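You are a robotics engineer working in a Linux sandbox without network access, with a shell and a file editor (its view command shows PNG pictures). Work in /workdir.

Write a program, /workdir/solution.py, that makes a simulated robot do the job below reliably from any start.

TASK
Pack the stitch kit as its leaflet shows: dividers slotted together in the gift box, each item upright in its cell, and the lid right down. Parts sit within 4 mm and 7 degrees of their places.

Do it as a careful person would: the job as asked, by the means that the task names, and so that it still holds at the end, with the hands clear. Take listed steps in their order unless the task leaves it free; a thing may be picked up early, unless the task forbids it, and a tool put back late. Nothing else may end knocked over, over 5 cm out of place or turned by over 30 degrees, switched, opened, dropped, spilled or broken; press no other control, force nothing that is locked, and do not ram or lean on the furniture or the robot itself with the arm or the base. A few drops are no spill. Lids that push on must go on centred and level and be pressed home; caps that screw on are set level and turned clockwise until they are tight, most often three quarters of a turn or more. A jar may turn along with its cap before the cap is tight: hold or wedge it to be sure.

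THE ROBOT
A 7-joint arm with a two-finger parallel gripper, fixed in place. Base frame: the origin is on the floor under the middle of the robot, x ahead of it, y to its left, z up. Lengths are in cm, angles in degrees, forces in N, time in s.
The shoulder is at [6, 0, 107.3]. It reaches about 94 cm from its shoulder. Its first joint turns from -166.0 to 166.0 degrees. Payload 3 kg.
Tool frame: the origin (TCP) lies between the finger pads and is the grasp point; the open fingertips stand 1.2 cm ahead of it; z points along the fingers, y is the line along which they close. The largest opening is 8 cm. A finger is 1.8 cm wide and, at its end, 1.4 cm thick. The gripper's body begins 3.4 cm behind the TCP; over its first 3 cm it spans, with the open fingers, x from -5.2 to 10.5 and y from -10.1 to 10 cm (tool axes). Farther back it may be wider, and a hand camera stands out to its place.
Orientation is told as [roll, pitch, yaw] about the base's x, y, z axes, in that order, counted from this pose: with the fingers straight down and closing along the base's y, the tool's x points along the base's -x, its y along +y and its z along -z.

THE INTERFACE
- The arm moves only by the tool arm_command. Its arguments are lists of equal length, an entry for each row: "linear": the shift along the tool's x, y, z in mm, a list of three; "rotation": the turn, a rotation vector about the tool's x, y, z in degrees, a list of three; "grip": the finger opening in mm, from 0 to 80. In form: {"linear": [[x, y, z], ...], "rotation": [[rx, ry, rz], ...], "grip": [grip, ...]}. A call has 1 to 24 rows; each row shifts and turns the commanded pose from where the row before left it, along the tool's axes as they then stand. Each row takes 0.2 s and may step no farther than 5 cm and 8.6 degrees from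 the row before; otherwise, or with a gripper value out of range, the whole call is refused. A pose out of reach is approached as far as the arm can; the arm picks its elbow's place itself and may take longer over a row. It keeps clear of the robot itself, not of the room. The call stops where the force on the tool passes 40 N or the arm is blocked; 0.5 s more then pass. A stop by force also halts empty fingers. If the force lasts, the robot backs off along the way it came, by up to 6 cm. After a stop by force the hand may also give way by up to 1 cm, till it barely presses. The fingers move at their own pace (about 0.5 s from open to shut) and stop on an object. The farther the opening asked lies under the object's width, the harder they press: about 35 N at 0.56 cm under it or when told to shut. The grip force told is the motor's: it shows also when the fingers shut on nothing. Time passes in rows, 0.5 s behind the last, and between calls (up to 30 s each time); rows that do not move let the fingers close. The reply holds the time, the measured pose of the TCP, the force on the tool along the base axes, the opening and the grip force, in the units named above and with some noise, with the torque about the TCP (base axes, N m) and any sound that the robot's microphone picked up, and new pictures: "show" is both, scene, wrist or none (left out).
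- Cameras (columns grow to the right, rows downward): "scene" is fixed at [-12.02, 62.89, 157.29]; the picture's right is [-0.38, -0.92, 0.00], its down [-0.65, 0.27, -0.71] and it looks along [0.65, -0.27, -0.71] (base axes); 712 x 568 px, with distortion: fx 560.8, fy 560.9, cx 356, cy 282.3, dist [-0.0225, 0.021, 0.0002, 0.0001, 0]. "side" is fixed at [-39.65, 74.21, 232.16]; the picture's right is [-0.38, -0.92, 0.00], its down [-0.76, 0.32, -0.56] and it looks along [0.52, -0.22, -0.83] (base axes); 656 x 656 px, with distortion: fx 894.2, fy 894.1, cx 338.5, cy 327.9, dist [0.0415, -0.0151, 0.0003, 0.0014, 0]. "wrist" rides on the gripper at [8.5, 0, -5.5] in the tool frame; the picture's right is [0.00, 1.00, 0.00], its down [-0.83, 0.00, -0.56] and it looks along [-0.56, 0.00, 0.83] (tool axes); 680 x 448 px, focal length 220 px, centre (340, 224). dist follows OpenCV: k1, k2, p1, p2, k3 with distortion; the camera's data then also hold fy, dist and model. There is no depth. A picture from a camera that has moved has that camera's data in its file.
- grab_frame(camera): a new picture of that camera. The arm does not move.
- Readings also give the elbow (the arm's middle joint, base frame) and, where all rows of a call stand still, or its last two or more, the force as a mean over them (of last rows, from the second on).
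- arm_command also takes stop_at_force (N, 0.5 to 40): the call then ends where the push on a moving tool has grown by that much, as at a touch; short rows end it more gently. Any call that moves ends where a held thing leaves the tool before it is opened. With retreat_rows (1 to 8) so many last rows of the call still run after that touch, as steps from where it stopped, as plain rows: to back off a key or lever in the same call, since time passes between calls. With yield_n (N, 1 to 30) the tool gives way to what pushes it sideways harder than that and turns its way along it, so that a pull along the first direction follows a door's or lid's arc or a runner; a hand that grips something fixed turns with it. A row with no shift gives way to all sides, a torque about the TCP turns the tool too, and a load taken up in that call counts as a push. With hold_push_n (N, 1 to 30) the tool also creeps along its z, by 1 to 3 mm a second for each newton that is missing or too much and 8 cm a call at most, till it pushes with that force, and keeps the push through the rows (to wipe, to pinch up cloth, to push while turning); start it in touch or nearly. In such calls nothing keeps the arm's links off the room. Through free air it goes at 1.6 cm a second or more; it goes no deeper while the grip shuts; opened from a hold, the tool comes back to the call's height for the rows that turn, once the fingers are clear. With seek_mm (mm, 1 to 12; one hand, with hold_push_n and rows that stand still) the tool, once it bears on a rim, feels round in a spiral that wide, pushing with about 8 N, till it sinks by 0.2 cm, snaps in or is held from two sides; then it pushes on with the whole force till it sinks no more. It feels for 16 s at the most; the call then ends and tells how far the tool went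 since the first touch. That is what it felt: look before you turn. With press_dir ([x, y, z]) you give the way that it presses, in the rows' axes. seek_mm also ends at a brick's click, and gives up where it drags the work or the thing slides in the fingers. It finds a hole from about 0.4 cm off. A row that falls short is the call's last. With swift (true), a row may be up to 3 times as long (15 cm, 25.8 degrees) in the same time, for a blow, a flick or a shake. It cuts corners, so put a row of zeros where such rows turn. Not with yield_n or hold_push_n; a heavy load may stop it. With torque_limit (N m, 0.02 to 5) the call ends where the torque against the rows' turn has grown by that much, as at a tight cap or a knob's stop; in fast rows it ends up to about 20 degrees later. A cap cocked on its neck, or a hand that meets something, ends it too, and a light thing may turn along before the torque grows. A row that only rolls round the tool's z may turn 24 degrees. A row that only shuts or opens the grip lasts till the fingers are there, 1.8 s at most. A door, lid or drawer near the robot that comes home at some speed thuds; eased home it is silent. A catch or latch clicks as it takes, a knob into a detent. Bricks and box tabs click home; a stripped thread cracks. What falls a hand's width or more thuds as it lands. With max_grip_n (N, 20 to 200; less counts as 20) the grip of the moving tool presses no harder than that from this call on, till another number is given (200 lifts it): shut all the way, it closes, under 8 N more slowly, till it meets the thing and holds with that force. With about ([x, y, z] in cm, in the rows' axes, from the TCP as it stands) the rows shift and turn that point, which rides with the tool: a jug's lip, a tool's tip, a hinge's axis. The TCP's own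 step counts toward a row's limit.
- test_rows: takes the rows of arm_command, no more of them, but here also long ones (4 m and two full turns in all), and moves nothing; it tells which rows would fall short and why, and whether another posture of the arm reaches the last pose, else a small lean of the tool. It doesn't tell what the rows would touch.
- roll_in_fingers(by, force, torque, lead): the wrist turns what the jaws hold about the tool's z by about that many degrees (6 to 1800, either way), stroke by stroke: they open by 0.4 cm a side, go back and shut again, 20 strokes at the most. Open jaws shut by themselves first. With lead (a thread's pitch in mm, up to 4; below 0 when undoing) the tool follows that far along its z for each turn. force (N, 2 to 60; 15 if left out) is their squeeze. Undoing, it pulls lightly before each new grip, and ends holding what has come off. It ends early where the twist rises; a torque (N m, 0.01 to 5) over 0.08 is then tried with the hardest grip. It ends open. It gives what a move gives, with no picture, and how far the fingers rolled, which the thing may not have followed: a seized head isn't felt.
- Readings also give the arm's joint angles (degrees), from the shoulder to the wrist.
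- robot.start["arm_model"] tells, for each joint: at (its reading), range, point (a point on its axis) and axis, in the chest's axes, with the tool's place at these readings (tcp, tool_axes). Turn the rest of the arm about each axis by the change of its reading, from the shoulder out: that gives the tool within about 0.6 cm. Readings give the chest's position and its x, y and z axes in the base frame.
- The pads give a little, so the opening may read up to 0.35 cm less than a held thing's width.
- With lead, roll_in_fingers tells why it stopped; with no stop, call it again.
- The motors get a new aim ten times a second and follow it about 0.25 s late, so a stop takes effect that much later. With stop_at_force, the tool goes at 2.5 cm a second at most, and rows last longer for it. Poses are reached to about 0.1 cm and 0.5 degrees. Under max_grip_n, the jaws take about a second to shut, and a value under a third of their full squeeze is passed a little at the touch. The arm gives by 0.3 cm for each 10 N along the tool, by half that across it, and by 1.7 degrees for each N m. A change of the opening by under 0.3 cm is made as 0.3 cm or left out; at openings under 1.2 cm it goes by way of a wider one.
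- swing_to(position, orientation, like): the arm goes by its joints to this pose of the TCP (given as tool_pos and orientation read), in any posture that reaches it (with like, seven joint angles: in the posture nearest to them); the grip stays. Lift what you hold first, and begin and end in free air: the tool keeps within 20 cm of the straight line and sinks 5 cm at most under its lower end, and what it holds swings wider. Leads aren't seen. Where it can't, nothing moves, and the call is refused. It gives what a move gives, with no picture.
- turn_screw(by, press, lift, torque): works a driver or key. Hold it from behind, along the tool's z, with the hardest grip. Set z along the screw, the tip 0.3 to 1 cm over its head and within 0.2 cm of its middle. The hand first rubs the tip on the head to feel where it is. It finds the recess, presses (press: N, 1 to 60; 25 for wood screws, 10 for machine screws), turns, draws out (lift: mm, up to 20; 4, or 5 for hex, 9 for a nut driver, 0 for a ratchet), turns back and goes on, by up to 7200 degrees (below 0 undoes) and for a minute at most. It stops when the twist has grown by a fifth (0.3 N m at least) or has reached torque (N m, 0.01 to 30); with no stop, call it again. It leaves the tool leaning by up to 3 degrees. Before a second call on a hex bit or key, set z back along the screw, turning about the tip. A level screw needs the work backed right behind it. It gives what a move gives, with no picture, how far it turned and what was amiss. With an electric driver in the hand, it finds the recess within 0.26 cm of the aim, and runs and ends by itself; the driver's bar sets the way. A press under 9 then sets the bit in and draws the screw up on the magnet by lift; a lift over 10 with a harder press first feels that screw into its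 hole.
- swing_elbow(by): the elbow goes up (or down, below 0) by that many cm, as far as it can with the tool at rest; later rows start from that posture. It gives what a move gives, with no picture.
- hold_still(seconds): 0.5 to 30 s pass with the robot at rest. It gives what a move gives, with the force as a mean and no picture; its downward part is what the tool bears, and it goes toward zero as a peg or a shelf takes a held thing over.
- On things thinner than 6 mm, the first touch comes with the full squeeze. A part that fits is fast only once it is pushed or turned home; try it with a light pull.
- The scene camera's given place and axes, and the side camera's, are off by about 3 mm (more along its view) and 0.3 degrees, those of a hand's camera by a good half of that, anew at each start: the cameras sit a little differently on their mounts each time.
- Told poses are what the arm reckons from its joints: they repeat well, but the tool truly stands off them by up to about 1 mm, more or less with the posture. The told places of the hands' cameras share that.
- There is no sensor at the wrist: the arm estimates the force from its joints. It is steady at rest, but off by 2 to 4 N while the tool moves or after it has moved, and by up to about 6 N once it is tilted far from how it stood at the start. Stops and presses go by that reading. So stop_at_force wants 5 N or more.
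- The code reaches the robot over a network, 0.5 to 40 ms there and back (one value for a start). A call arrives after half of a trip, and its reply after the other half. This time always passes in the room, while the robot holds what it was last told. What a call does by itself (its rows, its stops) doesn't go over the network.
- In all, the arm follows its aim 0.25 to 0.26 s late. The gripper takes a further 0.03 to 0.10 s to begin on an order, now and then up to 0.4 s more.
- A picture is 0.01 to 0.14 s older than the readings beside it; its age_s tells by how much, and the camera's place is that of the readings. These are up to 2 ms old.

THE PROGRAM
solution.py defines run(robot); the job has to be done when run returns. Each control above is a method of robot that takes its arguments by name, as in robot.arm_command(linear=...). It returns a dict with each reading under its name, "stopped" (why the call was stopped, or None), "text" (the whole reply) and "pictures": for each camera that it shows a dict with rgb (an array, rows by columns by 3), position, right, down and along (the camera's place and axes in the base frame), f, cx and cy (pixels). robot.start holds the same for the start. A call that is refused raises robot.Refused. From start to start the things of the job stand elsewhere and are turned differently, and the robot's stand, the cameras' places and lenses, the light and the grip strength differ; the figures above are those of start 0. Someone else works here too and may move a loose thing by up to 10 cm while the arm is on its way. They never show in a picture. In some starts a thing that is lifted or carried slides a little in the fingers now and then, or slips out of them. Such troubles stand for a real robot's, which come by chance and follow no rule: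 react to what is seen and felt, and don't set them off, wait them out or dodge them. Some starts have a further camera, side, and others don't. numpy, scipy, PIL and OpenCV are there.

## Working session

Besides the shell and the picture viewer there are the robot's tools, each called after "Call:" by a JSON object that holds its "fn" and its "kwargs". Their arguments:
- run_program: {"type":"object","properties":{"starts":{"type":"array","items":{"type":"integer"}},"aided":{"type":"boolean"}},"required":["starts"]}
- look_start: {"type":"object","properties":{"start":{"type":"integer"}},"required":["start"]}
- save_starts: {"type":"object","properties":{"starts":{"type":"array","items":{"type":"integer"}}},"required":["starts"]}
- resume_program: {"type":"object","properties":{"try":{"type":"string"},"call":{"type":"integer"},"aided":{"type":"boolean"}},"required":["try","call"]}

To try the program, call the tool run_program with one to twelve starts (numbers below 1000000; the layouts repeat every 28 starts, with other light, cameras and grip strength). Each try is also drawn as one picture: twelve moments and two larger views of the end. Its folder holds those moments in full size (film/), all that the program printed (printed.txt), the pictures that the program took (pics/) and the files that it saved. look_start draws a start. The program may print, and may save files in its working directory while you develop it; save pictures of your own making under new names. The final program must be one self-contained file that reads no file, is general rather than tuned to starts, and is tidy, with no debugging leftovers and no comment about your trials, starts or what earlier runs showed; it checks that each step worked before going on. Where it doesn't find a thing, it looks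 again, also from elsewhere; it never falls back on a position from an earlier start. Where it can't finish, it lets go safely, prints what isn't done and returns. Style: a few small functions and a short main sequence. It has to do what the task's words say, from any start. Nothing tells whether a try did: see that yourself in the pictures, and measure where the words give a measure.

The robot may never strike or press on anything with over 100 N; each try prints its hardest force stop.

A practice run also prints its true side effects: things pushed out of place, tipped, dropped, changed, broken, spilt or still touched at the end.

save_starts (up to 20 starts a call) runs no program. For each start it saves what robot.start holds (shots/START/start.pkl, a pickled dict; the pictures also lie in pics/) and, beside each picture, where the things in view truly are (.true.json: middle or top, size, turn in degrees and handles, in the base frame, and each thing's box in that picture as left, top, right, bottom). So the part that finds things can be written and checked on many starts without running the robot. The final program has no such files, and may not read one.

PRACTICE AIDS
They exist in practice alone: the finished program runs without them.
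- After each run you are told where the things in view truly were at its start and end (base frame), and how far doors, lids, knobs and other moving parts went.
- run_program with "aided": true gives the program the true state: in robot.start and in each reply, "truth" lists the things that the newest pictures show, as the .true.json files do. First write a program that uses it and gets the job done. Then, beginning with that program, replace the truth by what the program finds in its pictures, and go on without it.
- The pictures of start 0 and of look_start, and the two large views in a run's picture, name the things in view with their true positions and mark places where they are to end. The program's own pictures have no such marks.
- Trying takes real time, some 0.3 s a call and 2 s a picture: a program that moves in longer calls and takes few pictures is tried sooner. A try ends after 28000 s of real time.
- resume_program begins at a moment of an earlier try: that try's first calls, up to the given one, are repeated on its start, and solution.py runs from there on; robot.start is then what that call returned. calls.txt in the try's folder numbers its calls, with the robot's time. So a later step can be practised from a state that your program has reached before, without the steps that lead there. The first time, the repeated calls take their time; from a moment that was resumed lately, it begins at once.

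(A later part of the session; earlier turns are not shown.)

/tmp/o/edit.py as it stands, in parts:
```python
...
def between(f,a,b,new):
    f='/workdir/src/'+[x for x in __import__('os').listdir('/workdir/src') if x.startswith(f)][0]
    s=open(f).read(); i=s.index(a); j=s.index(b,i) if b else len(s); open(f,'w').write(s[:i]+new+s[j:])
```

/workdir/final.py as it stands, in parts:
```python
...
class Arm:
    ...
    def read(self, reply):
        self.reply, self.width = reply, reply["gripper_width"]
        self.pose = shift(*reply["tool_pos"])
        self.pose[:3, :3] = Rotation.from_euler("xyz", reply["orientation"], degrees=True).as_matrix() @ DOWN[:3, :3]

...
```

```bash
cd /workdir && cat src/60_moves.py; cat dev_tail.py mk.sh xp.sh edit.py
```

```text
# ---------------------------------------------------------------- looking, carrying and taking hold

SURVEY = [(-36, -3, 20), (-30, -13, 10), (-15, -3, 20), (2, -3, 20), (13, -11, 10), (25, -3, 20)]    # over the mat: x, y, lean
PLAY = 0.8    # how much wider than a thing the fingers open
IN_FINGERS = np.array([0.3, 0.02, 0.3, 0.1, 4, 0.1])


class Hold(NamedTuple):
    """A way to take a part: the hand's pose in the part's frame, and the part's width there."""
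    grip: np.ndarray
    width: float


def grip_at(point, slant=0):
    """The hand in a part's frame: at a point, closing along y, its camera raised by a slant about y."""
    return shift(*point) @ turn(Y, slant) @ DOWN


class Worker:
    """The arm at the bench. load is the part in the fingers, and hold how it is held."""

    def __init__(self, robot):
        self.arm, self.bench = Arm(robot), Bench()
        self.load = self.hold = self.taken_from = None
        self.blocked = []

    def room(self, hands, opening, *but):
        """For each hand pose, its least distance from the things; far below zero if it is out of reach or blocked."""
        room, usable = np.full(len(hands), -99.0), in_reach(hands)
        for blocked in self.blocked[-3:]:
            usable &= (norm(spot(hands - blocked), axis=1) > 0.4) | (np.abs(hands[:, :3, 1] @ blocked[:3, 1]) < 0.95)
        points, radii = hand_points(min(opening, 8))
        points = np.concatenate([apply(hands[usable], points), wrist_of(hands[usable])[:, None]], axis=1)
        room[usable] = (self.bench.clearance(points, self.load, *but) - [*radii, WRIST_RADIUS]).min(1)
        return room

    def first_free(self, hands, opening, margin, *but):
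        """The index of the first of some hand poses that leaves a margin, or None."""
        for first in range(0, len(hands), 40):
            free = self.room(hands[first:first + 40], opening, *but) > margin
            if free.any():
                return first + free.argmax()
        return None

    def headroom(self, hand):
        """How high a hand pose keeps the hand and its load above the box."""
        points, radii = hand_points(self.arm.grip)
        lowest = min(apply(hand, points)[:, 2] - radii)
        for hull in self.load.hulls() if self.load else ():
            lowest = min(lowest, *apply(hand @ inv(self.hold.grip), hull)[:, 2])
        return lowest - self.bench.box.pose[2, 3]

    def raised(self, hand):
        return shift(z=max(0, 1.5 - self.headroom(hand))) @ hand

    def route(self, goal):
        """Poses that lead to a goal: clear of the leaflet, and with an item round the box rather than over it."""
        def cost(route):
            hands = np.array([hand for a, b in zip(route, route[1:]) for hand in path_between(a, b, 2)])
            room = self.room(hands[::2], self.arm.grip)
            over_box = self.bench.in_box(spot(hands), 2).sum() * isinstance(self.load, Item)
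            return len(hands) + 6 * over_box - 100 * room[room > -99].min(initial=1) + 5 * (room == -99).sum()

        start, end, box = self.raised(self.arm.aim), self.raised(goal), self.bench.box.pose
        dip = 1.2 - min(self.headroom(hand) for hand in path_between(start, end, 50))
        start, end = shift(z=max(dip, 0)) @ np.array([start, end])
        first, last = local(box, spot(start))[0], local(box, spot(end))[0]
        ways = [[], [(first, -18)], [(last, -18)], [(first, -18), (last, -18)]]
        if isinstance(self.load, Item):
            ways += [[*corner, (last, y)] for x in (-14, 14) for y in (-9, 9) for corner in ([], [(x, y)], [(x, -y), (x, y)])]
        routes = [[start, *(shift(*(box @ (x, y, 0, 1) - end[:, 3])[:2]) @ end for x, y in way), end] for way in ways]
        return min(routes, key=cost) + [goal]

    def look(self, hand):
        view = self.arm.look(*self.route(hand), grip=None if self.load else 8)
        return view.without([self.carried()] if self.holding() else [])

    def look_down(self, point, height, lean=0):
        """A picture from above a point, or from as near there as the hand can get."""
        ahead, inward = heading(self.bench.box.pose[:3, 1]), unit((SHOULDER - point) * (1, 1, 0))
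        turns = np.array([turn(Z, ahead + yaw) @ turn(Y, lean - less) @ DOWN @ shift(*-spot(CAMERA_MOUNT))
                          for less in (0, 15) for yaw in (0, 45, -45, 90, -80, 135, 170)])
        hands = placed(point + height * Z + np.outer((2, 5, 8, 13, 20), inward), turns)
        index = self.first_free(hands, 8, 1)
        if index is None:
            raise Unfinished("the camera cannot be brought over the bench")
        return self.look(hands[index])

    def survey_views(self, aside=(0, 0)):
        """Pictures of the whole bench."""
        bench = self.bench
        frame = bench.box.pose if bench.mat.pose is None else bench.mat.pose @ shift(z=Box.height)
        return [self.look_down(spot(frame @ shift(x, y) @ shift(*aside)), 23, lean) for x, y, lean in SURVEY]

    def look_for(self, part):
        """Survey the bench, from other places each time, till a part is found; take in what else has moved."""
        bench = self.bench
        if len(bench.packed) == 1:    # alone, the long divider is easily knocked over
            bench.packed.clear()
        for aside in ((4, -3), (-5, -6), (0, 4)):
            views = self.survey_views(aside)
            seen = bench.follow(views, bench.box)
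            bench.survey(views, [other for other in bench.parts if other not in (*bench.packed, self.load)])
            if part.pose is not None and (seen or part is not bench.box):
                return
        raise Unfinished(f"the {part.name} cannot be found")

    def measure(self, part, plan):
        """Look at a part from where it will be taken, till it is where it was thought to be; returns the plan's hold."""
        for _ in range(6):
            if part.pose is None:
                self.look_for(part)
            before, hold = part.pose, plan(self, part)
            views = [self.look(backed(part.pose @ hold.grip, 6))] if hold else []
            score, pose = self.bench.confirm(views, part) if views else (0, before)
            if score < 0.9 * SURE or norm(spot(pose - before)) > 0.3:
                views.append(self.look_down(spot(before), 14))
            hold = self.bench.follow(views, part) and plan(self, part)
            if not hold:
                part.pose = None
            elif norm(spot(part.pose - before)) < 0.8:
                return hold
        raise Unfinished(f"the fingers cannot get at the {part.name}")

    def take(self, part, plan):
        """Take hold of a part in the way that a plan gives, and lift it; returns whether that worked."""
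        arm, hold = self.arm, self.measure(part, plan)
        hand, opening = part.pose @ hold.grip, hold.width + PLAY
        near = norm(spot(backed(hand, 6) - arm.aim)) < 1.5 and norm(rotation_vector(inv(hand) @ arm.aim)) < 12
        arm.move(*([] if near else self.route(backed(hand, 6))), backed(hand, 4.5), grip=opening, rest=2)
        short = arm.touch(hand, 10)
        note("take", part.name, short, pv(hold.grip @ DOWN), pv(hand))
        if short < 0.35:
            return self.lift(part, hold)
        self.blocked.append(hand)
        self.withdraw(opening)
        return False

    def lift(self, part, hold):
        """Shut the fingers on a part and lift it; returns whether they hold it."""
        arm, pose = self.arm, part.pose
        arm.set_grip(0)
        miss = inv(pose @ hold.grip) @ arm.pose
        miss = shift(miss[0, 3], 0, miss[2, 3]) @ turn(Y, rotation_vector(miss)[1])
        self.load, self.hold, self.taken_from, self.blocked = part, Hold(hold.grip @ miss, hold.width), pose, []
        note("closed", self.arm.width)
        if not self.holding():
            part.pose = pose
            self.withdraw(hold.width + PLAY)
            return False
        arm.move(shift(z=3.5) @ arm.aim, step=1.2)
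        return self.holding()

    def withdraw(self, opening):
        """Open the fingers and draw them off."""
        self.arm.set_grip(opening)
        self.arm.move(backed(self.arm.aim, 3), step=1)

    def holding(self):
        """Whether the load is between the fingers; if it is not, it has to be looked for."""
        least = 0.1 if isinstance(self.load, Divider) else self.load and self.hold.width - 0.7
        if self.load and not least < self.arm.width < self.hold.width + 0.2:
            note("LOST", self.load.name)
            self.load.pose = self.load = None
        return self.load is not None

    def carried(self):
        self.load.pose = self.arm.pose @ inv(self.hold.grip)
        return self.load

    def gauge(self, view):
        """Measure how the load sits in the fingers. An item has slid only if that fits the picture clearly better."""
        part, pose, least = self.load, self.carried().pose, FOUND
        if isinstance(part, Item):
            least = 1.4 * fit([view], part, pose, IN_FINGERS / 6)[0]
            score, pose = refit([view], part, climb([view], part, pose[None], IN_FINGERS)[0], IN_FINGERS)
        elif isinstance(part, Divider):
            score, pose = fit([view], part, pose, (0.3, 0.05, 0.05, 0, 0.5, 0.5), (9, 6, 4, 3, 2, 2))
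        else:
            starts = pose @ np.array([turn(axis, angle) for axis in (X, Y) for angle in (0, -4, 4)])
            starts[3] = climb([view], part, pose[None], ASKEW)[0]
            score, pose = best(fit([view], part, start, ASKEW / 2, (*wide, 6, 4, 3, 2, 2))
                               for start in starts for wide in ((), (24, 16, 12, 9)))
        note("held", part.name, least, score, pv(inv(part.pose) @ pose), "SLID" if score > least and isinstance(part, Item) else "")
        if score > least:
            self.hold = Hold(inv(pose) @ self.arm.pose, self.hold.width)

    def look_with_load(self, *goals):
        """A picture at the last of some hand poses, without the load; None if the load has slipped out."""
        view = self.arm.look(*goals)
        if not self.holding():
            return None
        self.gauge(view)
        return view.without([self.carried()])

    def box_unmoved(self, view, slack):
        """Measure the box in a picture; returns whether it is where it was thought to be."""
        box, before = self.bench.box, self.bench.box.pose
        seen = view is not None and self.bench.follow([view], box)
        return seen and norm(apply(box.pose - before, corners(*np.outer((10, 3, 0), (-1, 1)))), axis=1).max() < slack

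    def bring(self, place):
        """Carry the load to the hand pose by the box that place gives; returns whether it is still held."""
        for attempt in range(6):
            if attempt in (2, 4):
                self.look_for(self.bench.box)
            if self.box_unmoved(self.look_with_load(*self.route(place())), 0.7) or not self.load:
                return self.load is not None
        raise Unfinished("the box cannot be seen well")

    def let_go(self, extra):
        """Open the fingers by a little and draw them off; the part is taken to be where it was held."""
        self.carried()
        self.load = None
        self.withdraw(self.arm.width + extra)

    def put_down(self, poses=np.zeros((0, 4, 4))):
        """Set the load down at the first of some poses that leaves the hand room, or else where it came from.

        Returns whether it got to one of the poses.
        """
        index = self.first_free(poses @ self.hold.grip, self.hold.width + 1.5, 0.3, self.bench.mat)
        pose = self.taken_from if index is None else poses[index]
        if self.look_with_load(*self.route(shift(z=3) @ pose @ self.hold.grip)) is None:
            return False
        short = self.arm.touch(pose @ self.hold.grip, 6, (1.3, -0.2))
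        note("put down", self.load.name, short, index, pv(pose))
        self.let_go(1.2)
        return index is not None


import pickle as _pk, builtins as _bi
_notes=[]
def note(*a):
    _notes.append(f"[{len(_L.log)-1}] "+" ".join(np.array2string(x,precision=2,suppress_small=True) if isinstance(x,np.ndarray) else f"{x:.2f}" if isinstance(x,(float,np.floating)) else str(x) for x in a))
class _Log:
    def __init__(s,robot):
        s._r=robot; s.start=robot.start; s.Refused=robot.Refused; s.log=[]; s._add('start',{},robot.start)
    def _add(s,n,k,r):
        d={a:b for a,b in r.items() if a!='pictures'}
        d['pictures']={c:{a:b for a,b in p.items() if a!='rgb'} for c,p in (r.get('pictures') or {}).items()}
        s.log.append((n,k,d))
        if r.get('stopped'): _notes.append(f"[{len(s.log)-1}] STOP {r['stopped']} F={r.get('ft_force')} z={r.get('tool_pos')}")
        for a,b in r.items():
            if a.startswith('out of reach') or 'sound' in a or 'heard' in a: _notes.append(f"[{len(s.log)-1}] {a}: {b}")
    def __getattr__(s,n):
        def f(**k):
            r=getattr(s._r,n)(**k); s._add(n,k,r); return r
        return f
def pv(T): return np.r_[T[:3,3],rotation_vector(T)]
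_run=run
def run(robot):
    global _L
    _L=_Log(robot)
    try: _run(_L)
    finally:
        _pk.dump(_L.log,open('log.pkl','wb')); open('notes.txt','w').write("\n".join(_notes)+"\n")
#!/bin/bash
cd /workdir; cat src/*.py > final.py; if [ "$1" = final ]; then sed -e '/^ *note(.*)$/d' final.py > solution.py; else cat final.py dev_tail.py > solution.py; fi
#!/bin/bash
# xp.sh file : solution.py = sources + experiment (which defines run) + logging
cd /workdir; cat src/*.py > final.py; cat final.py $1 dev_tail.py > solution.py
def sub(f,a,b,n=1):
    f='/workdir/src/'+[x for x in __import__('os').listdir('/workdir/src') if x.startswith(f)][0]
    s=open(f).read(); assert a in s,(f,a); open(f,'w').write(s.replace(a,b,n))
def between(f,a,b,new):
    f='/workdir/src/'+[x for x in __import__('os').listdir('/workdir/src') if x.startswith(f)][0]
    s=open(f).read(); i=s.index(a); j=s.index(b,i) if b else len(s); open(f,'w').write(s[:i]+new+s[j:])
```

```bash
cd /workdir && cat src/70_job.py
```

```text
# ---------------------------------------------------------------- the steps of the job

SLANTS = (0, -8, 8, -16, 16)
END_FOR_END = yaws(180, 360)
PUSHING = hand_pose((0, -0.9, TIP - Mat.thickness), 90)    # the fingertips on the table, with their sides at the mat's edge


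def look_round(worker):
    """Find the box in the room's cameras, then everything on the bench in the wrist camera."""
    arm, bench = worker.arm, worker.bench
    room_views = ([View(arm.robot.grab_frame(camera="scene")["pictures"]["scene"])] for _ in range(2))
    own_views = ([arm.look(turn(Z, yaw) @ hand_pose((50, 0, 118), 0))] for yaw in (45, 0, -45, 90))
    if not any(bench.spot_box(views, 80 * Z, 100, [0]) for views in itertools.chain(room_views, own_views)):
        raise Unfinished("the box cannot be found")
    for x in (0, -12, 12):
        arm.move(bench.box.pose @ hand_pose((x, -8, 17), 90, (-20, 0, 0)))
        if arm.calibrate():
            break
    views = worker.survey_views()
    if not bench.spot_box(views, spot(bench.box.pose), 12.5, (-3, 0, 3)):
        raise Unfinished("the box cannot be found")
    beside_box = apply(bench.box.pose, corners((-22, -19, -16, 16), span(-12, 10, 2), [-Box.height]))
    arm.gains = grey_gains(np.concatenate([view.colours_at(beside_box) for view in views]))
    for view in views:
        view.balance(arm.gains)
    bench.spot_furniture(views)
    note("box", pv(bench.box.pose), "mat", pv(inv(bench.box.pose) @ bench.mat.pose), bench.mat.half, "leaflet", pv(inv(bench.box.pose) @ bench.leaflet.pose), arm.gains)
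    bench.survey(views, bench.dividers)
    bench.stands = [Stand(divider) for divider in bench.dividers if divider.pose is not None]
    bench.survey(views, bench.parts)


def inspect(worker, part, slack):
    """Look down at a part's seat and measure the part there; returns its pose in the seat's frame, or None."""
    bench, views = worker.bench, []
    for y in (3 * isinstance(part, Divider), -6):
        views.append(worker.look_down(spot(bench.box.pose @ shift(*spot(part.seat) + y * Y)), 14))
        bench.follow(views, bench.box)
        score, pose = refit(bench.apart(views, part), part, bench.seat(part), slack)
        if score > SURE:
            break
    else:
        score, pose = best([(score, pose), bench.find(views, part)], 1.15)
    note("inspect", part.name, score, pv(inv(bench.seat(part)) @ pose))
    if score < FOUND:
        part.pose = None
        return None
    bench.update(part, pose)
    return inv(bench.seat(part)) @ part.pose


def seats_within_reach(worker, part, hold):
    """The seat of a divider or the lid, either way round, if the hand can bring it there."""
    seats = worker.bench.seat(part) @ END_FOR_END
    rooms = worker.room(seats @ hold.grip, hold.width + 1, part)
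    return seats[(rooms > 0) & in_reach(seats @ turn(Z, 22 * isinstance(part, Divider)) @ hold.grip)]


def hand_at_seat(worker, offset):
    """The hand pose that holds the divider or lid at an offset from its seat, the way round that needs less turning."""
    seats = seats_within_reach(worker, worker.load, worker.hold)
    if not len(seats):
        raise Unfinished("the box is out of reach")
    yaw = yaw_and_lean(worker.arm.aim)[0]
    return min(seats @ offset @ worker.hold.grip, key=lambda hand: abs(yaw_and_lean(hand)[0] - yaw))


def first_hold(worker, part, options, margin, *but):
    """Of some grips and widths, the first that leaves the hand a margin, at whichever end of the part leaves more."""
    for grip, width in options:
        grips = END_FOR_END @ grip
        rooms = worker.room(part.pose @ grips, width + PLAY, *but)
        if rooms.max() > margin and len(seats_within_reach(worker, part, Hold(grip, width))):
            return Hold(grips[rooms.argmax()], width)
    return None


def divider_plan(worker, divider):
    """The long divider is held in the middle, a short one beside its slot; failing that, it is pinched as it lies."""
    def alone(grip, width):
        """Whether nothing else comes between the fingers."""
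        jaws = corners((-0.9, 0, 0.9), span(-0.5, 0.5, 0.05) * (width + PLAY), (0, 0.7))
        return worker.bench.clearance(apply(divider.pose @ grip, jaws), divider).min() > 0

    offsets = (0, 2.6, -2.6) if divider.half_length > 6 else (2.6, -2.6)
    options = [(grip_at((offset, 0, 1.3), slant), divider.thickness) for slant in SLANTS for offset in offsets]
    if tilt_of(divider.pose) < 45 and (hold := first_hold(worker, divider, [o for o in options if alone(*o)], 0.1, divider)):
        return hold
    level = levelling(divider.pose)
    _, width, height = np.ptp(apply(inv(level), divider.hulls()[0]), axis=0) + (0, 0.1, 0)
    tips = -height / 2 if height < 2 else height / 2 - 1.6
    grips = np.array([level @ end @ grip_at((offset, 0, tips + TIP + abs(slant) / 70), slant)
                      for slant in (0, -12, 12, -24, 24) for offset in (0, 1, -1, 2, -2, 3, -3, 4, -4)
                      for end in END_FOR_END])
    grips = grips[[alone(grip, width) for grip in grips]]
    index = worker.first_free(shift(z=0.3) @ divider.pose @ grips, width + PLAY, 0.1, divider)
    note("pinch", index, width)
    return None if index is None else Hold(grips[index], width)


def slide(worker, part, point, way):
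    """Slide a part along, with the shut fingertips pressed on a point of its top."""
    arm = worker.arm
    hands = shift(*point + TIP * Z) @ turn(Z, heading(worker.bench.box.pose[:3, 1])) @ yaws(90, 360) @ DOWN
    rooms = np.minimum(*(worker.room(shift(*offset) @ hands, 0, part) for offset in (0 * way, way)))
    hand = hands[np.argmax(np.minimum(rooms, 0.4))]
    arm.move(*worker.route(shift(z=3) @ hand), grip=0, rest=2)
    if arm.touch(shift(z=-0.3) @ hand, 6) < 0.6:
        arm.move(rest=3, hold_push_n=7)
        arm.trim(shift(*way) @ arm.pose, 0.15, hold_push_n=7)
        note("slid", way, arm.reply["ft_force"], arm.reply["tool_pos"])
    arm.trim(shift(z=4) @ arm.pose)


def draw_clear(worker, divider):
    """Draw a divider that lies or leans too close to something to where the fingers can get at it."""
    bench, pose = worker.bench, divider.pose
    top = spot(pose @ shift(z=1.5 * np.round(1.5 * pose[2, 2]).clip(-1, 1))) + 0.15 * Z
    body = apply(pose, corners(span(-divider.half_length, divider.half_length, 0.5), [0], span(-1.5, 1.5, 0.5)))
    for length, yaw in itertools.product((2, 3.5, 5), (90, -90, 0, 180, 45, -45, 135, -135)):
        way = length * turn(Z, heading(pose[:3, 0]) + yaw)[:3, 0]
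        divider.pose = shift(*way) @ pose
        swept = body + np.linspace(0.3 * way, way, 6)[:, None] + 0.2 * Z
        if bench.clearance(swept, divider).min() > 0 and divider_plan(worker, divider):
            slide(worker, divider, top + unit(way), way)
            return
    divider.pose = None


def set_aside(worker):
    """Put the held divider down by the mat's edge; returns the frame of that edge, or None.

    Held by its edges, it comes to slope down from the mat, top inward. Held by its faces, it is stood on the mat,
    or left to topple if it is upside down.
    """
    bench, divider = worker.bench, worker.load
    rest = inv(levelling(worker.taken_from))
    rest = END_FOR_END[int(rest[1, 2] < 0)] @ rest
    if worker.arm.width > 1:
        rest = shift(0, -0.6, -apply(rest, divider.hulls()[0])[:, 2].min()) @ rest
    else:
        rest = shift(0, 1.5, 1.5) @ turn(X, -15 * (rest[2, 2] < 0)) @ rest
    edges = np.array([side @ shift(x) for side, half in bench.mat.sides()[::2]
                      for x in sorted(span(divider.half_length - half, half - divider.half_length, 2), key=abs)])
    body = corners(span(-divider.half_length, divider.half_length, 1), span(-4, 2, 2), [1])
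    edges = edges[bench.clearance(apply(edges, body), divider, bench.mat).min(1) > 1.3]
    edges = edges[worker.room(edges @ PUSHING, 6, bench.mat) > 0.3]
    if worker.put_down(edges @ rest):
        return edges[norm(spot(edges - divider.pose), axis=1).argmin()]
    return None


def stand_up(worker, divider, edge):
    """If a divider slopes down from the mat's edge, push its foot in till it stands against that edge."""
    arm, bench = worker.arm, worker.bench
    divider.pose = edge @ shift(0, -0.6, -0.1) @ turn(X, -66)
    if not bench.follow([worker.look_down(spot(divider.pose), 14)], divider):
        return
    slope = inv(edge) @ divider.pose
    note("slope", pv(slope), tilt_of(slope))
    if slope[1, 2] < 0.5 or slope[2, 2] < 0.25:
        return
    edge = edge @ shift(slope[0, 3])
    start = edge @ shift(y=slope[1, 3] - 1.7) @ PUSHING
    arm.move(*worker.route(shift(z=1.5) @ start), grip=6, rest=2)
    raised = shift(z=arm.touch(start, 6, [-0.2]) + 0.15)
    arm.trim(raised @ start)
    arm.move(raised @ edge @ shift(y=-0.1) @ PUSHING, step=0.2, stop_at_force=7)
    note("pushed", raised[2, 3], pv(inv(edge) @ arm.pose), arm.reply["ft_force"])
    arm.move(raised @ start, shift(z=4) @ start, step=0.5)
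    divider.pose = edge @ shift(0, -0.15, 1.5 - Mat.thickness)


def slot_in(worker):
    """Lower the held divider askew between the walls, square it, and push it down; returns whether it got there."""
    def hand(height, yaw=0):
        return hand_at_seat(worker, shift(z=height) @ turn(Z, yaw))

    def long_stands(view):
        """Measure the long divider under a short one; if it has fallen over, it has to be packed again."""
        if crossing and bench.follow([view], long) and tilt_of(long.pose) > 20:
            bench.packed.remove(long)
        return not crossing or long in bench.packed

    arm, bench, divider, long = worker.arm, worker.bench, worker.load, worker.bench.dividers[0]
    crossing = divider is not long
    entered, stages = (3.8, (3.2, 2.5, 1.8, 1.1, -0.2)) if crossing else (2.6, (1.3, 0.5, -0.2))
    if not worker.bring(lambda: hand(5.4, 22)) or arm.touch(hand(entered, 22)) > 0.25:
        return False
    view = worker.look_with_load(hand(entered), hand(entered - 0.25))
    if not (worker.box_unmoved(view, 1) and long_stands(view)):
        return False
    aside = crossing * np.clip(local(long.pose, spot(bench.seat(divider)))[1], -0.25, 0.25)
    goal = shift(*-aside * long.pose[:3, 1]) @ hand(0)
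    left = arm.touch(goal, 8, stages)
    if 0.25 < left < 1.5:
        left = arm.touch(goal, 18, [-0.2])
    note("slot", left, aside, pv(inv(goal) @ arm.pose))
    if len(bench.packed) == 1 and not ((view := worker.look_with_load()) and long_stands(view)):
        return False
    return left < 0.4


def place_divider(worker, divider):
    arm, bench = worker.arm, worker.bench
    if not divider_plan(worker, divider):
        if bench.follow([worker.look_down(spot(divider.pose), 14)], divider) and not divider_plan(worker, divider):
            draw_clear(worker, divider)
            return
    if not worker.take(divider, divider_plan):
        return
    if worker.hold.width == divider.thickness and (bench.packed or divider is bench.dividers[0]) and slot_in(worker):
        worker.let_go(1.0)
    elif worker.holding():
        arm.move(shift(z=4) @ arm.aim, step=1)
        by_edges, edge = arm.width > 1, set_aside(worker)
        if by_edges and edge is not None:
            stand_up(worker, divider, edge)


def divider_seated(worker, divider):
    error = inspect(worker, divider, (0.2, 0.2, 0.1, 1, 0.5, 2.5))
    return error is not None and norm(spot(error)) < 0.35 and tilt_of(error) < 5 and abs(error[1, 0]) < 0.07


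def release_pose(worker, item, grip):
    """The lowest hand pose over an item's seat at which the fingers can open.

    None unless the item is held by just its top, as the fingers cannot follow it into its cell.
    """
    if apply(grip, FINGER)[:, 2].min() < item.half_height - 1.25 or grip[2, 2] > -0.95:
        return None
    turns = np.array([turn(Z, yaw - heading(grip[:3, 1])) for yaw in (180, 90, 270, 0)])
    hands = worker.bench.seat(item) @ placed(np.outer(span(0.1, 3, 0.1), Z), turns) @ grip
    index = worker.first_free(hands, item.thickness + 0.8, 0.25, item)
    return None if index is None else hands[index]


def standing_tilt(item, grip):
    """How nearly upright an item that is held so can be set down before the hand meets the ground."""
    points, radii = hand_points(item.thickness + 1.5)
    away = turn(Z, heading(grip[:3, 2]) + 180)
    for tilt in (0, 6, 12, 18, 24):
        pose = item.resting(-tilt) @ inv(away)
        if min(apply(pose @ grip, points)[:, 2] - radii) > 0.35:
            return tilt, pose
    return None, None


def item_grips(worker, item):
    """Pairs of cost and grip: by the top, or else so that the item can be stood on the mat, or at least moved."""
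    tilt, small = tilt_of(item.pose), item.radius < 1
    for slant in SLANTS[:1 if small else None] if tilt < 4 else ():
        grip = grip_at((0, 0, item.half_height + TIP - (0.95 if small else 0.7)), slant)
        if release_pose(worker, item, grip) is not None:
            yield abs(slant) / 4, grip
    for slant, rise, back in itertools.product(range(-132, 133, 6), (0, 0.5, 1), (0, 0.5, 1)):
        grip = grip_at((0, 0, rise * (item.half_height - 0.4)), slant) @ shift(z=-back)
        if abs(abs(slant) - tilt) < 60:
            left = standing_tilt(item, grip)[0]
            yield 10 + (60 + abs(abs(slant) - 90) if left is None else left + abs(slant) / 6) + 3 * (rise + back), grip


def item_plan(worker, item):
    """The grip of least cost that leaves room for the fingers, turned about the item's axis as suits best."""
    spins = yaws(180 if tilt_of(item.pose) > 45 else 15, 360)
    least, spin, hold = np.inf, np.eye(4), None
    for cost, grip in sorted(item_grips(worker, item), key=lambda option: option[0]):
        if cost < least:
            hands = item.pose @ spins @ grip
            rooms = worker.room(hands, item.thickness + PLAY, item)
            index = np.argmax(np.minimum(rooms, 0.6) - 0.05 * hands[:, :2, 0] @ unit(spot(item.pose) - SHOULDER)[:2])
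            cost += 40 * max(0.25 - rooms[index], 0)
            if rooms[index] > 0 and cost < least:
                least, spin, hold = cost, spins[index], Hold(grip, item.thickness)
    note("plan", item.name, least)
    item.pose = item.pose @ spin
    return hold


def park(worker):
    """Stand the held item on a free spot of the mat; if the grip does not allow that, lay it there."""
    bench, item = worker.bench, worker.load
    tilt, pose = standing_tilt(item, worker.hold.grip)
    if tilt is None:
        pose = item.resting(item.lying) @ turn(Z, 180 - heading(worker.hold.grip[:3, 2] * (-1, -1, 1)))
    points = bench.grid(2, -6)
    free = np.minimum(bench.clearance(points + 1.5 * Z, item, bench.mat), 8) * ~bench.in_box(points)
    points = points[np.argsort(np.abs(norm(points - SHOULDER, axis=1) - 66) / 10 - free)[:20:2]]
    hand_yaw = yaw_and_lean(pose @ worker.hold.grip)[0]
    ahead = heading(SHOULDER - points[0]) if tilt is None else heading(points[0] - SHOULDER) - hand_yaw
    turns = np.array([turn(Z, ahead + yaw) for yaw in (0, 30, -30, 60, -60, 90, -90, 130, 170)])
    if worker.put_down(placed(points, turns @ pose)):
        rest = item.resting(item.lying if tilt is None else 0)
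        bench.update(item, shift(*bench.ground(spot(item.pose)[None])[0]) @ turn(Z, heading(item.pose[:3, 2])) @ rest)


def drop_in(worker):
    """Lower the held item into its cell as far as the fingers go, and let it down; returns whether it did."""
    arm, item = worker.arm, worker.load

    def hand():
        pose = release_pose(worker, item, worker.hold.grip)
        return worker.raised(arm.aim) if pose is None else pose

    if release_pose(worker, item, worker.hold.grip) is None or not worker.bring(lambda: worker.raised(hand())):
        return False
    arm.trim(worker.raised(hand()))
    short = arm.touch(hand())
    note("drop", item.name, short, pv(inv(worker.bench.seat(item)) @ worker.carried().pose))
    if short < 0.4 and release_pose(worker, item, worker.hold.grip) is not None:
        worker.let_go(0.5)
        return True
    arm.move(worker.raised(arm.aim), step=1)
    return False


def place_item(worker, item):
    if worker.take(item, item_plan) and not drop_in(worker) and worker.holding():
        park(worker)


def item_seated(worker, item):
    """Whether an item is seen to stand in its cell; one that is off its seat is slid there, by ever longer strokes."""
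    for stroke in (1, 1.4, 1.7, 2, 0):
        error = inspect(worker, item, UPRIGHT)
        if error is None or norm(spot(error)) > 1.8 or tilt_of(error) > 7:
            return False
        if norm(spot(error)) < 0.27:
            return True
        if stroke:
            way = stroke * spot(worker.bench.seat(item) - item.pose) * (1, 1, 0)
            slide(worker, item, spot(item.pose) - 0.5 * way + item.half_height * Z, way)
    print(f"The {item.name} stands in its cell, but {10 * norm(spot(error)):.1f} mm off its place.")
    return True


def lid_plan(worker, lid):
    """Take the lid by its knot; if it lies too far off for that, lean the hand and take in the near wall too."""
    by_knot = [(grip_at((0, 0, 1.4 + slant / 70), slant), lid.thickness) for slant in (0, 8, 16)]
    by_wall = [(shift(x, -2.66, 1.15) @ turn(X, 15) @ end @ grip_at((0, 0, 0), slant), 7.55)
               for slant in range(0, 33, 8) for x in (0, 0.6, -0.6) for end in END_FOR_END]
    hold = first_hold(worker, lid, by_knot + by_wall, 0.03)
    note("lid plan", hold and pv(hold.grip @ DOWN))
    return hold


def press_on(worker):
    """Hook one corner of the held lid over the box's, level the lid and press it; returns whether it went down."""
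    def hand(aside, height, lean=0):
        return hand_at_seat(worker, shift(aside, aside, height) @ turn((1, -0.5, 0), lean))

    arm = worker.arm
    arm.move(hand(-0.3, 4.2), hand(-0.55, 3.5, 5), rest=2)
    if arm.touch(hand(-0.55, 1.9, 5), 10, (1, 0)) > 0.25:
        return False
    arm.move(hand(0.05, 1.9, 5), hand(0.15, 1.2), step=0.2, stop_at_force=10)
    left = arm.touch(hand(0.15, 0), 10, [-0.5])
    note("lid", left, pv(inv(hand(0.15, 0)) @ arm.pose))
    return left < 0.6 and arm.touch(hand(0.15, 0), 22, [-1.5]) < 0.6


def place_lid(worker, lid):
    """Past the held lid the box shows only at a slant, so it is measured from above beforehand."""
    def before_box():
        return shift(*-15 * box.pose[:3, 1]) @ hand_at_seat(worker, shift(z=4.2))

    arm, bench, box = worker.arm, worker.bench, worker.bench.box
    bench.follow([worker.look_down(spot(box.pose), 14)], box)
    from_above = box.pose
    if not (worker.take(lid, lid_plan) and worker.bring(before_box)):
        return
    if norm(spot(box.pose - from_above)) < 0.6:
        bench.update(box, from_above)
    if press_on(worker):
        worker.let_go(1.2)
    elif worker.holding():
        arm.move(shift(z=3) @ arm.aim, step=1)
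        worker.put_down()


def lid_seated(worker, lid):
    bench = worker.bench
    view = worker.look_down(spot(bench.box.pose @ shift(y=-8)), 16)
    score, lid.pose = best(fit([view], lid, start, ASKEW / 2, (12, 9, 6, 4, 3, 2, 2)) for start in (lid.pose, bench.seat(lid)))
    error = inv(bench.seat(lid)) @ lid.pose
    note("lid on", score, pv(error))
    return score > FOUND and norm(spot(error)) < 1 and error[2, 3] < 0.3 and tilt_of(error) < 1.5


def next_part(bench, parts):
    """The topmost that lies loose in the box; else the first in the order, and of like ones the nearest."""
    loose = [part for part in parts if part.pose is not None and bench.in_box(spot(part.pose), 1)]
    if loose:
        return max(loose, key=lambda part: part.pose[2, 3])
    return min((part for part in parts if part.name == parts[0].name),
               key=lambda part: 0 if part.pose is None else norm(spot(part.pose - bench.box.pose)))


def pack(worker, parts, place, seated):
    """Place some parts, till each has been seen in its seat."""
    bench, tries = worker.bench, []
    while left := [part for part in parts if part not in bench.packed]:
        part = next_part(bench, left)
        tries.append(part)
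        if tries.count(part) > 14:
            raise Unfinished(f"the {part.name} does not go in")
        if part.pose is None:
            worker.look_for(part)
        elif norm(spot(part.pose - bench.seat(part))[:2]) < 1.8 and seated(worker, part):
            bench.packed.append(part)
        elif part.pose is not None:
            place(worker, part)


def run(robot):
    worker = Worker(robot)
    bench = worker.bench
    try:
        look_round(worker)
        pack(worker, bench.dividers, place_divider, divider_seated)
        pack(worker, bench.items, place_item, item_seated)
        pack(worker, [bench.lid], place_lid, lid_seated)
        print("The kit is packed.")
    except Unfinished as trouble:
        if worker.holding():
            worker.put_down()
        print(f"Not finished, as {trouble}. Not packed:", ", ".join(part.name for part in bench.parts if part not in bench.packed))
    worker.arm.move(shift(z=8) @ worker.arm.aim, grip=8)
```

```bash
cd /workdir && cp -r src old/src_029 && python3 - <<'E'
from edit import *
old=open('/workdir/old/src_028/70_job.py').read()
i=old.index('def press_on'); j=old.index('def lid_seated')
between('70','def press_on','def lid_seated',old[i:j])
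E
diff -r old/src_028 src; sed -n '/^def press_on/,/^def lid_seated/p' src/70_job.py; cat summ.py fin.py; ./mk.sh
```

```text
diff -r old/src_028/70_job.py src/70_job.py
112c112
<         arm.trim(shift(*way + 0.1 * unit(way)) @ arm.pose, 0.15, hold_push_n=7)
---
>         arm.trim(shift(*way) @ arm.pose, 0.15, hold_push_n=7)
326,327c326,327
<     """Whether an item is seen to stand in its cell; one that is off its seat is slid there."""
<     for slack in (0.28, 0.28, 0.32, 1.8):
---
>     """Whether an item is seen to stand in its cell; one that is off its seat is slid there, by ever longer strokes."""
>     for stroke in (1, 1.4, 1.7, 2, 0):
331c331
<         if norm(spot(error)) < slack:
---
>         if norm(spot(error)) < 0.27:
333,335c333,337
<         way = spot(worker.bench.seat(item) - item.pose) * (1, 1, 0)
<         slide(worker, item, spot(item.pose) - 0.5 * way + item.half_height * Z, way)
<     return False
---
>         if stroke:
>             way = stroke * spot(worker.bench.seat(item) - item.pose) * (1, 1, 0)
>             slide(worker, item, spot(item.pose) - 0.5 * way + item.half_height * Z, way)
>     print(f"The {item.name} stands in its cell, but {10 * norm(spot(error)):.1f} mm off its place.")
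>     return True
def press_on(worker, aside):
    """Hook one long wall of the held lid over the rim, level the lid and press it; returns whether it went down."""
    def hand(y, z, roll=0):
        return hand_at_seat(worker, shift(aside, y, z) @ turn(X, roll))

    arm = worker.arm
    arm.move(hand(-0.3, 3.5), hand(-0.5, 3, 5), rest=2)
    if arm.touch(hand(-0.5, 1.5, 5), 10, (1, 0)) > 0.25:
        return False
    arm.move(hand(0.05, 1.5, 5), hand(0.15, 1), step=0.2, stop_at_force=10)
    left = arm.touch(hand(0.15, 0), 10, [-0.5])
    note("lid", left, pv(inv(hand(0.15, 0)) @ arm.pose))
    return left < 0.6 and arm.touch(hand(0.15, 0), 22, [-1.5]) < 0.6


def place_lid(worker, lid):
    """Past the held lid the box shows only at a slant, so it is measured from above beforehand."""
    arm, bench, box = worker.arm, worker.bench, worker.bench.box
    bench.follow([worker.look_down(spot(box.pose), 14)], box)
    from_above = box.pose
    if not worker.take(lid, lid_plan):
        return
    for aside in (0, 0.2, -0.2):
        if not worker.bring(lambda: shift(*-15 * box.pose[:3, 1]) @ hand_at_seat(worker, shift(z=3.5))):
            return
        if aside == 0 and norm(spot(box.pose - from_above)) < 0.6:
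            bench.update(box, from_above)
        if press_on(worker, aside):
            worker.let_go(1.2)
            return
        arm.move(shift(z=2.5) @ arm.aim, step=1)
    worker.put_down()


def lid_seated(worker, lid):
import geo,sys,re,numpy as np,glob,os
from solution import *
np.set_printoptions(precision=2,suppress=True,linewidth=160)
def tool(r):
    p=shift(*r['tool_pos']); p[:3,:3]=Rotation.from_euler("xyz",r["orientation"],degrees=True).as_matrix()@DOWN[:3,:3]; return p
def nums(s): return [float(x) for x in re.findall(r'-?\d+\.\d*',s)]
def match(T,name): return [x for x in T if all(w in x['name'] for w in name.split())]
for d in sorted(sum([[os.path.basename(x) for x in glob.glob(f'runs/{a}*')] for a in sys.argv[1:]],[])):
    L=geo.runlog(d); N=open(f'runs/{d}/notes.txt').read().split('\n'); print('==',d,len(L),'calls',open(f'runs/{d}/printed.txt').read().strip()[-300:])
    T0=L[0][2].get('truth'); out=[]
    for n in N:
        m=re.match(r'\[(\d+)\] +(.*)',n)
        if not m: continue
        i,t=int(m[1]),m[2]; v=nums(t); show=False
        if t.startswith('found'):
            name=re.match(r'found ([a-z ]+) ',t)[1]; show=v[0]<.42 or v[-1]>4
            if T0 and i<12 and len(v)>3 and match(T0,name):
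                tb=shift(*T0[0]['centre'])@turn(Z,T0[0]['yaw'])@shift(z=2.3)
                x=min(match(T0,name),key=lambda x:norm(local(tb,np.array(x['centre']))-v[1:4])); e=norm(local(tb,np.array(x['centre']))-v[1:4])
                if e>.6 or abs(x['tilt']-v[-1])>5 or show: show=True; t+=f" ERR {e:.1f} truetilt {x['tilt']}"
        elif t.startswith('follow'): show=v[0]<.3 or norm(v[1:4])>.4
        elif t.startswith('then'): show=v[0]<.3 or norm(v[1:4])>.4
        elif t.startswith('inspect'): show=v[0]<.35 or norm(v[1:4])>.22
        elif t.startswith('take'): show=abs(v[0])>.2 or abs(v[5])>17; t=t[:t.index(']')+1]
        elif t.startswith('held'): show='SLID' in t
        elif t.startswith('slot'): show=v[0]>.35
        elif t.startswith('drop'): show=abs(v[0])>.2 or v[3]>2.9 or norm(v[4:6])>2
        elif t.startswith('plan'): show=not v or v[0]>5
        elif t.startswith('calibrated'): show=v[0]<.9
        elif t.startswith(('box','closed','mat','lid plan','pressed')): show=False
        elif t.startswith('STOP'): show=not any(q.startswith((f'[{i}] slot',f'[{i}] lid ',f'[{i}] pressed',f'[{i}] put down')) for q in N); t=t[:5]+t[13:62]+t[t.index(' F='):]
        else: show=True
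        if show: out.append((i,re.sub(r' +',' ',t).replace('-0. ','0 ').replace(' 0. ',' 0 ')))
    last={}; heldat={}
    for i,(n,k,r) in enumerate(L):
        for x in (r.get('truth') or []) if 'tool_pos' in r else []:
            c=np.array(x['centre']); nm=x['name']
            if 'short' in nm: continue
            l=local(tool(r),c); held=i>12 and r['finger_force']>5 and r['gripper_width']<7 and norm(l)<3.5 and abs(l[1])<.5 and 'box' not in nm
            if held:
                tk=[nums(q) for q in N if ' take ' in q and int(q[1:q.index(']')])<=i][-1]
                g=shift(*tk[1:4])@turn(tk[4:7])@DOWN; e=l-spot(inv(g))
                if norm(e)>.35 and r['gripper_width']>.1: out.append((i,f"  truth: in hand {nm} off {e} tilt {x['tilt']}"))
                heldat[nm]=i
            elif nm in last and heldat.get(nm,-1)<last[nm][1] and norm(c-last[nm][0])>.25 and ('box' in nm or not(last.get('teal gift box') and norm((c-last['teal gift box'][0])[:2])<10.5)): out.append((i,f"  truth: {nm} moved {c-last[nm][0]} tilt {x['tilt']} yaw {x['yaw']}"))
            last[nm]=(c,i)
    for i,t in sorted(out,key=lambda o:o[0]): print(f' [{i}] {t}')
"""fin.py PREFIX: last true places against the seats (aided logs)"""
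import geo,sys,glob,os,numpy as np
from solution import *
np.set_printoptions(precision=2,suppress=True,linewidth=160)
for d in sorted(sum([[os.path.basename(x) for x in glob.glob(f'runs/{a}*')] for a in sys.argv[1:]],[])):
    L=geo.runlog(d); last={}
    for i,(n,k,r) in enumerate(L):
        T=r.get('truth') or []; bx=[x for x in T if 'box' in x['name']]
        if not bx: continue
        B=shift(*bx[0]['centre'])@turn(Z,bx[0]['yaw'])@shift(z=2.3)
        for x in T:
            l=local(B,np.array(x['centre']))
            last[x['name']+(str(int(round((l[0]+6.45)/4.3))) if 'short' in x['name'] else '')]=(l,x['tilt'],(x['yaw']-bx[0]['yaw']+45)%90-45,i)
    E=[]
    for p in kit_dividers()+kit_items():
        nm=p.name+(str(int(round((p.seat[0,3]+6.45)/4.3))) if 'short' in p.name else '')
        k=[k for k in last if all(w in k for w in nm.split())]
        if not k: continue
        l,t,y,i=last[k[0]]; E.append((norm(l-spot(p.seat)),nm,min(t,180-t),abs(y) if 'div' in nm else 0))
    E.sort(reverse=True)
    print(d,len(E),'parts; worst',[(round(float(e[0]),2),e[1]) for e in E[:3]],'tilt',max(e[2] for e in E),'yaw',max(e[3] for e in E))
```

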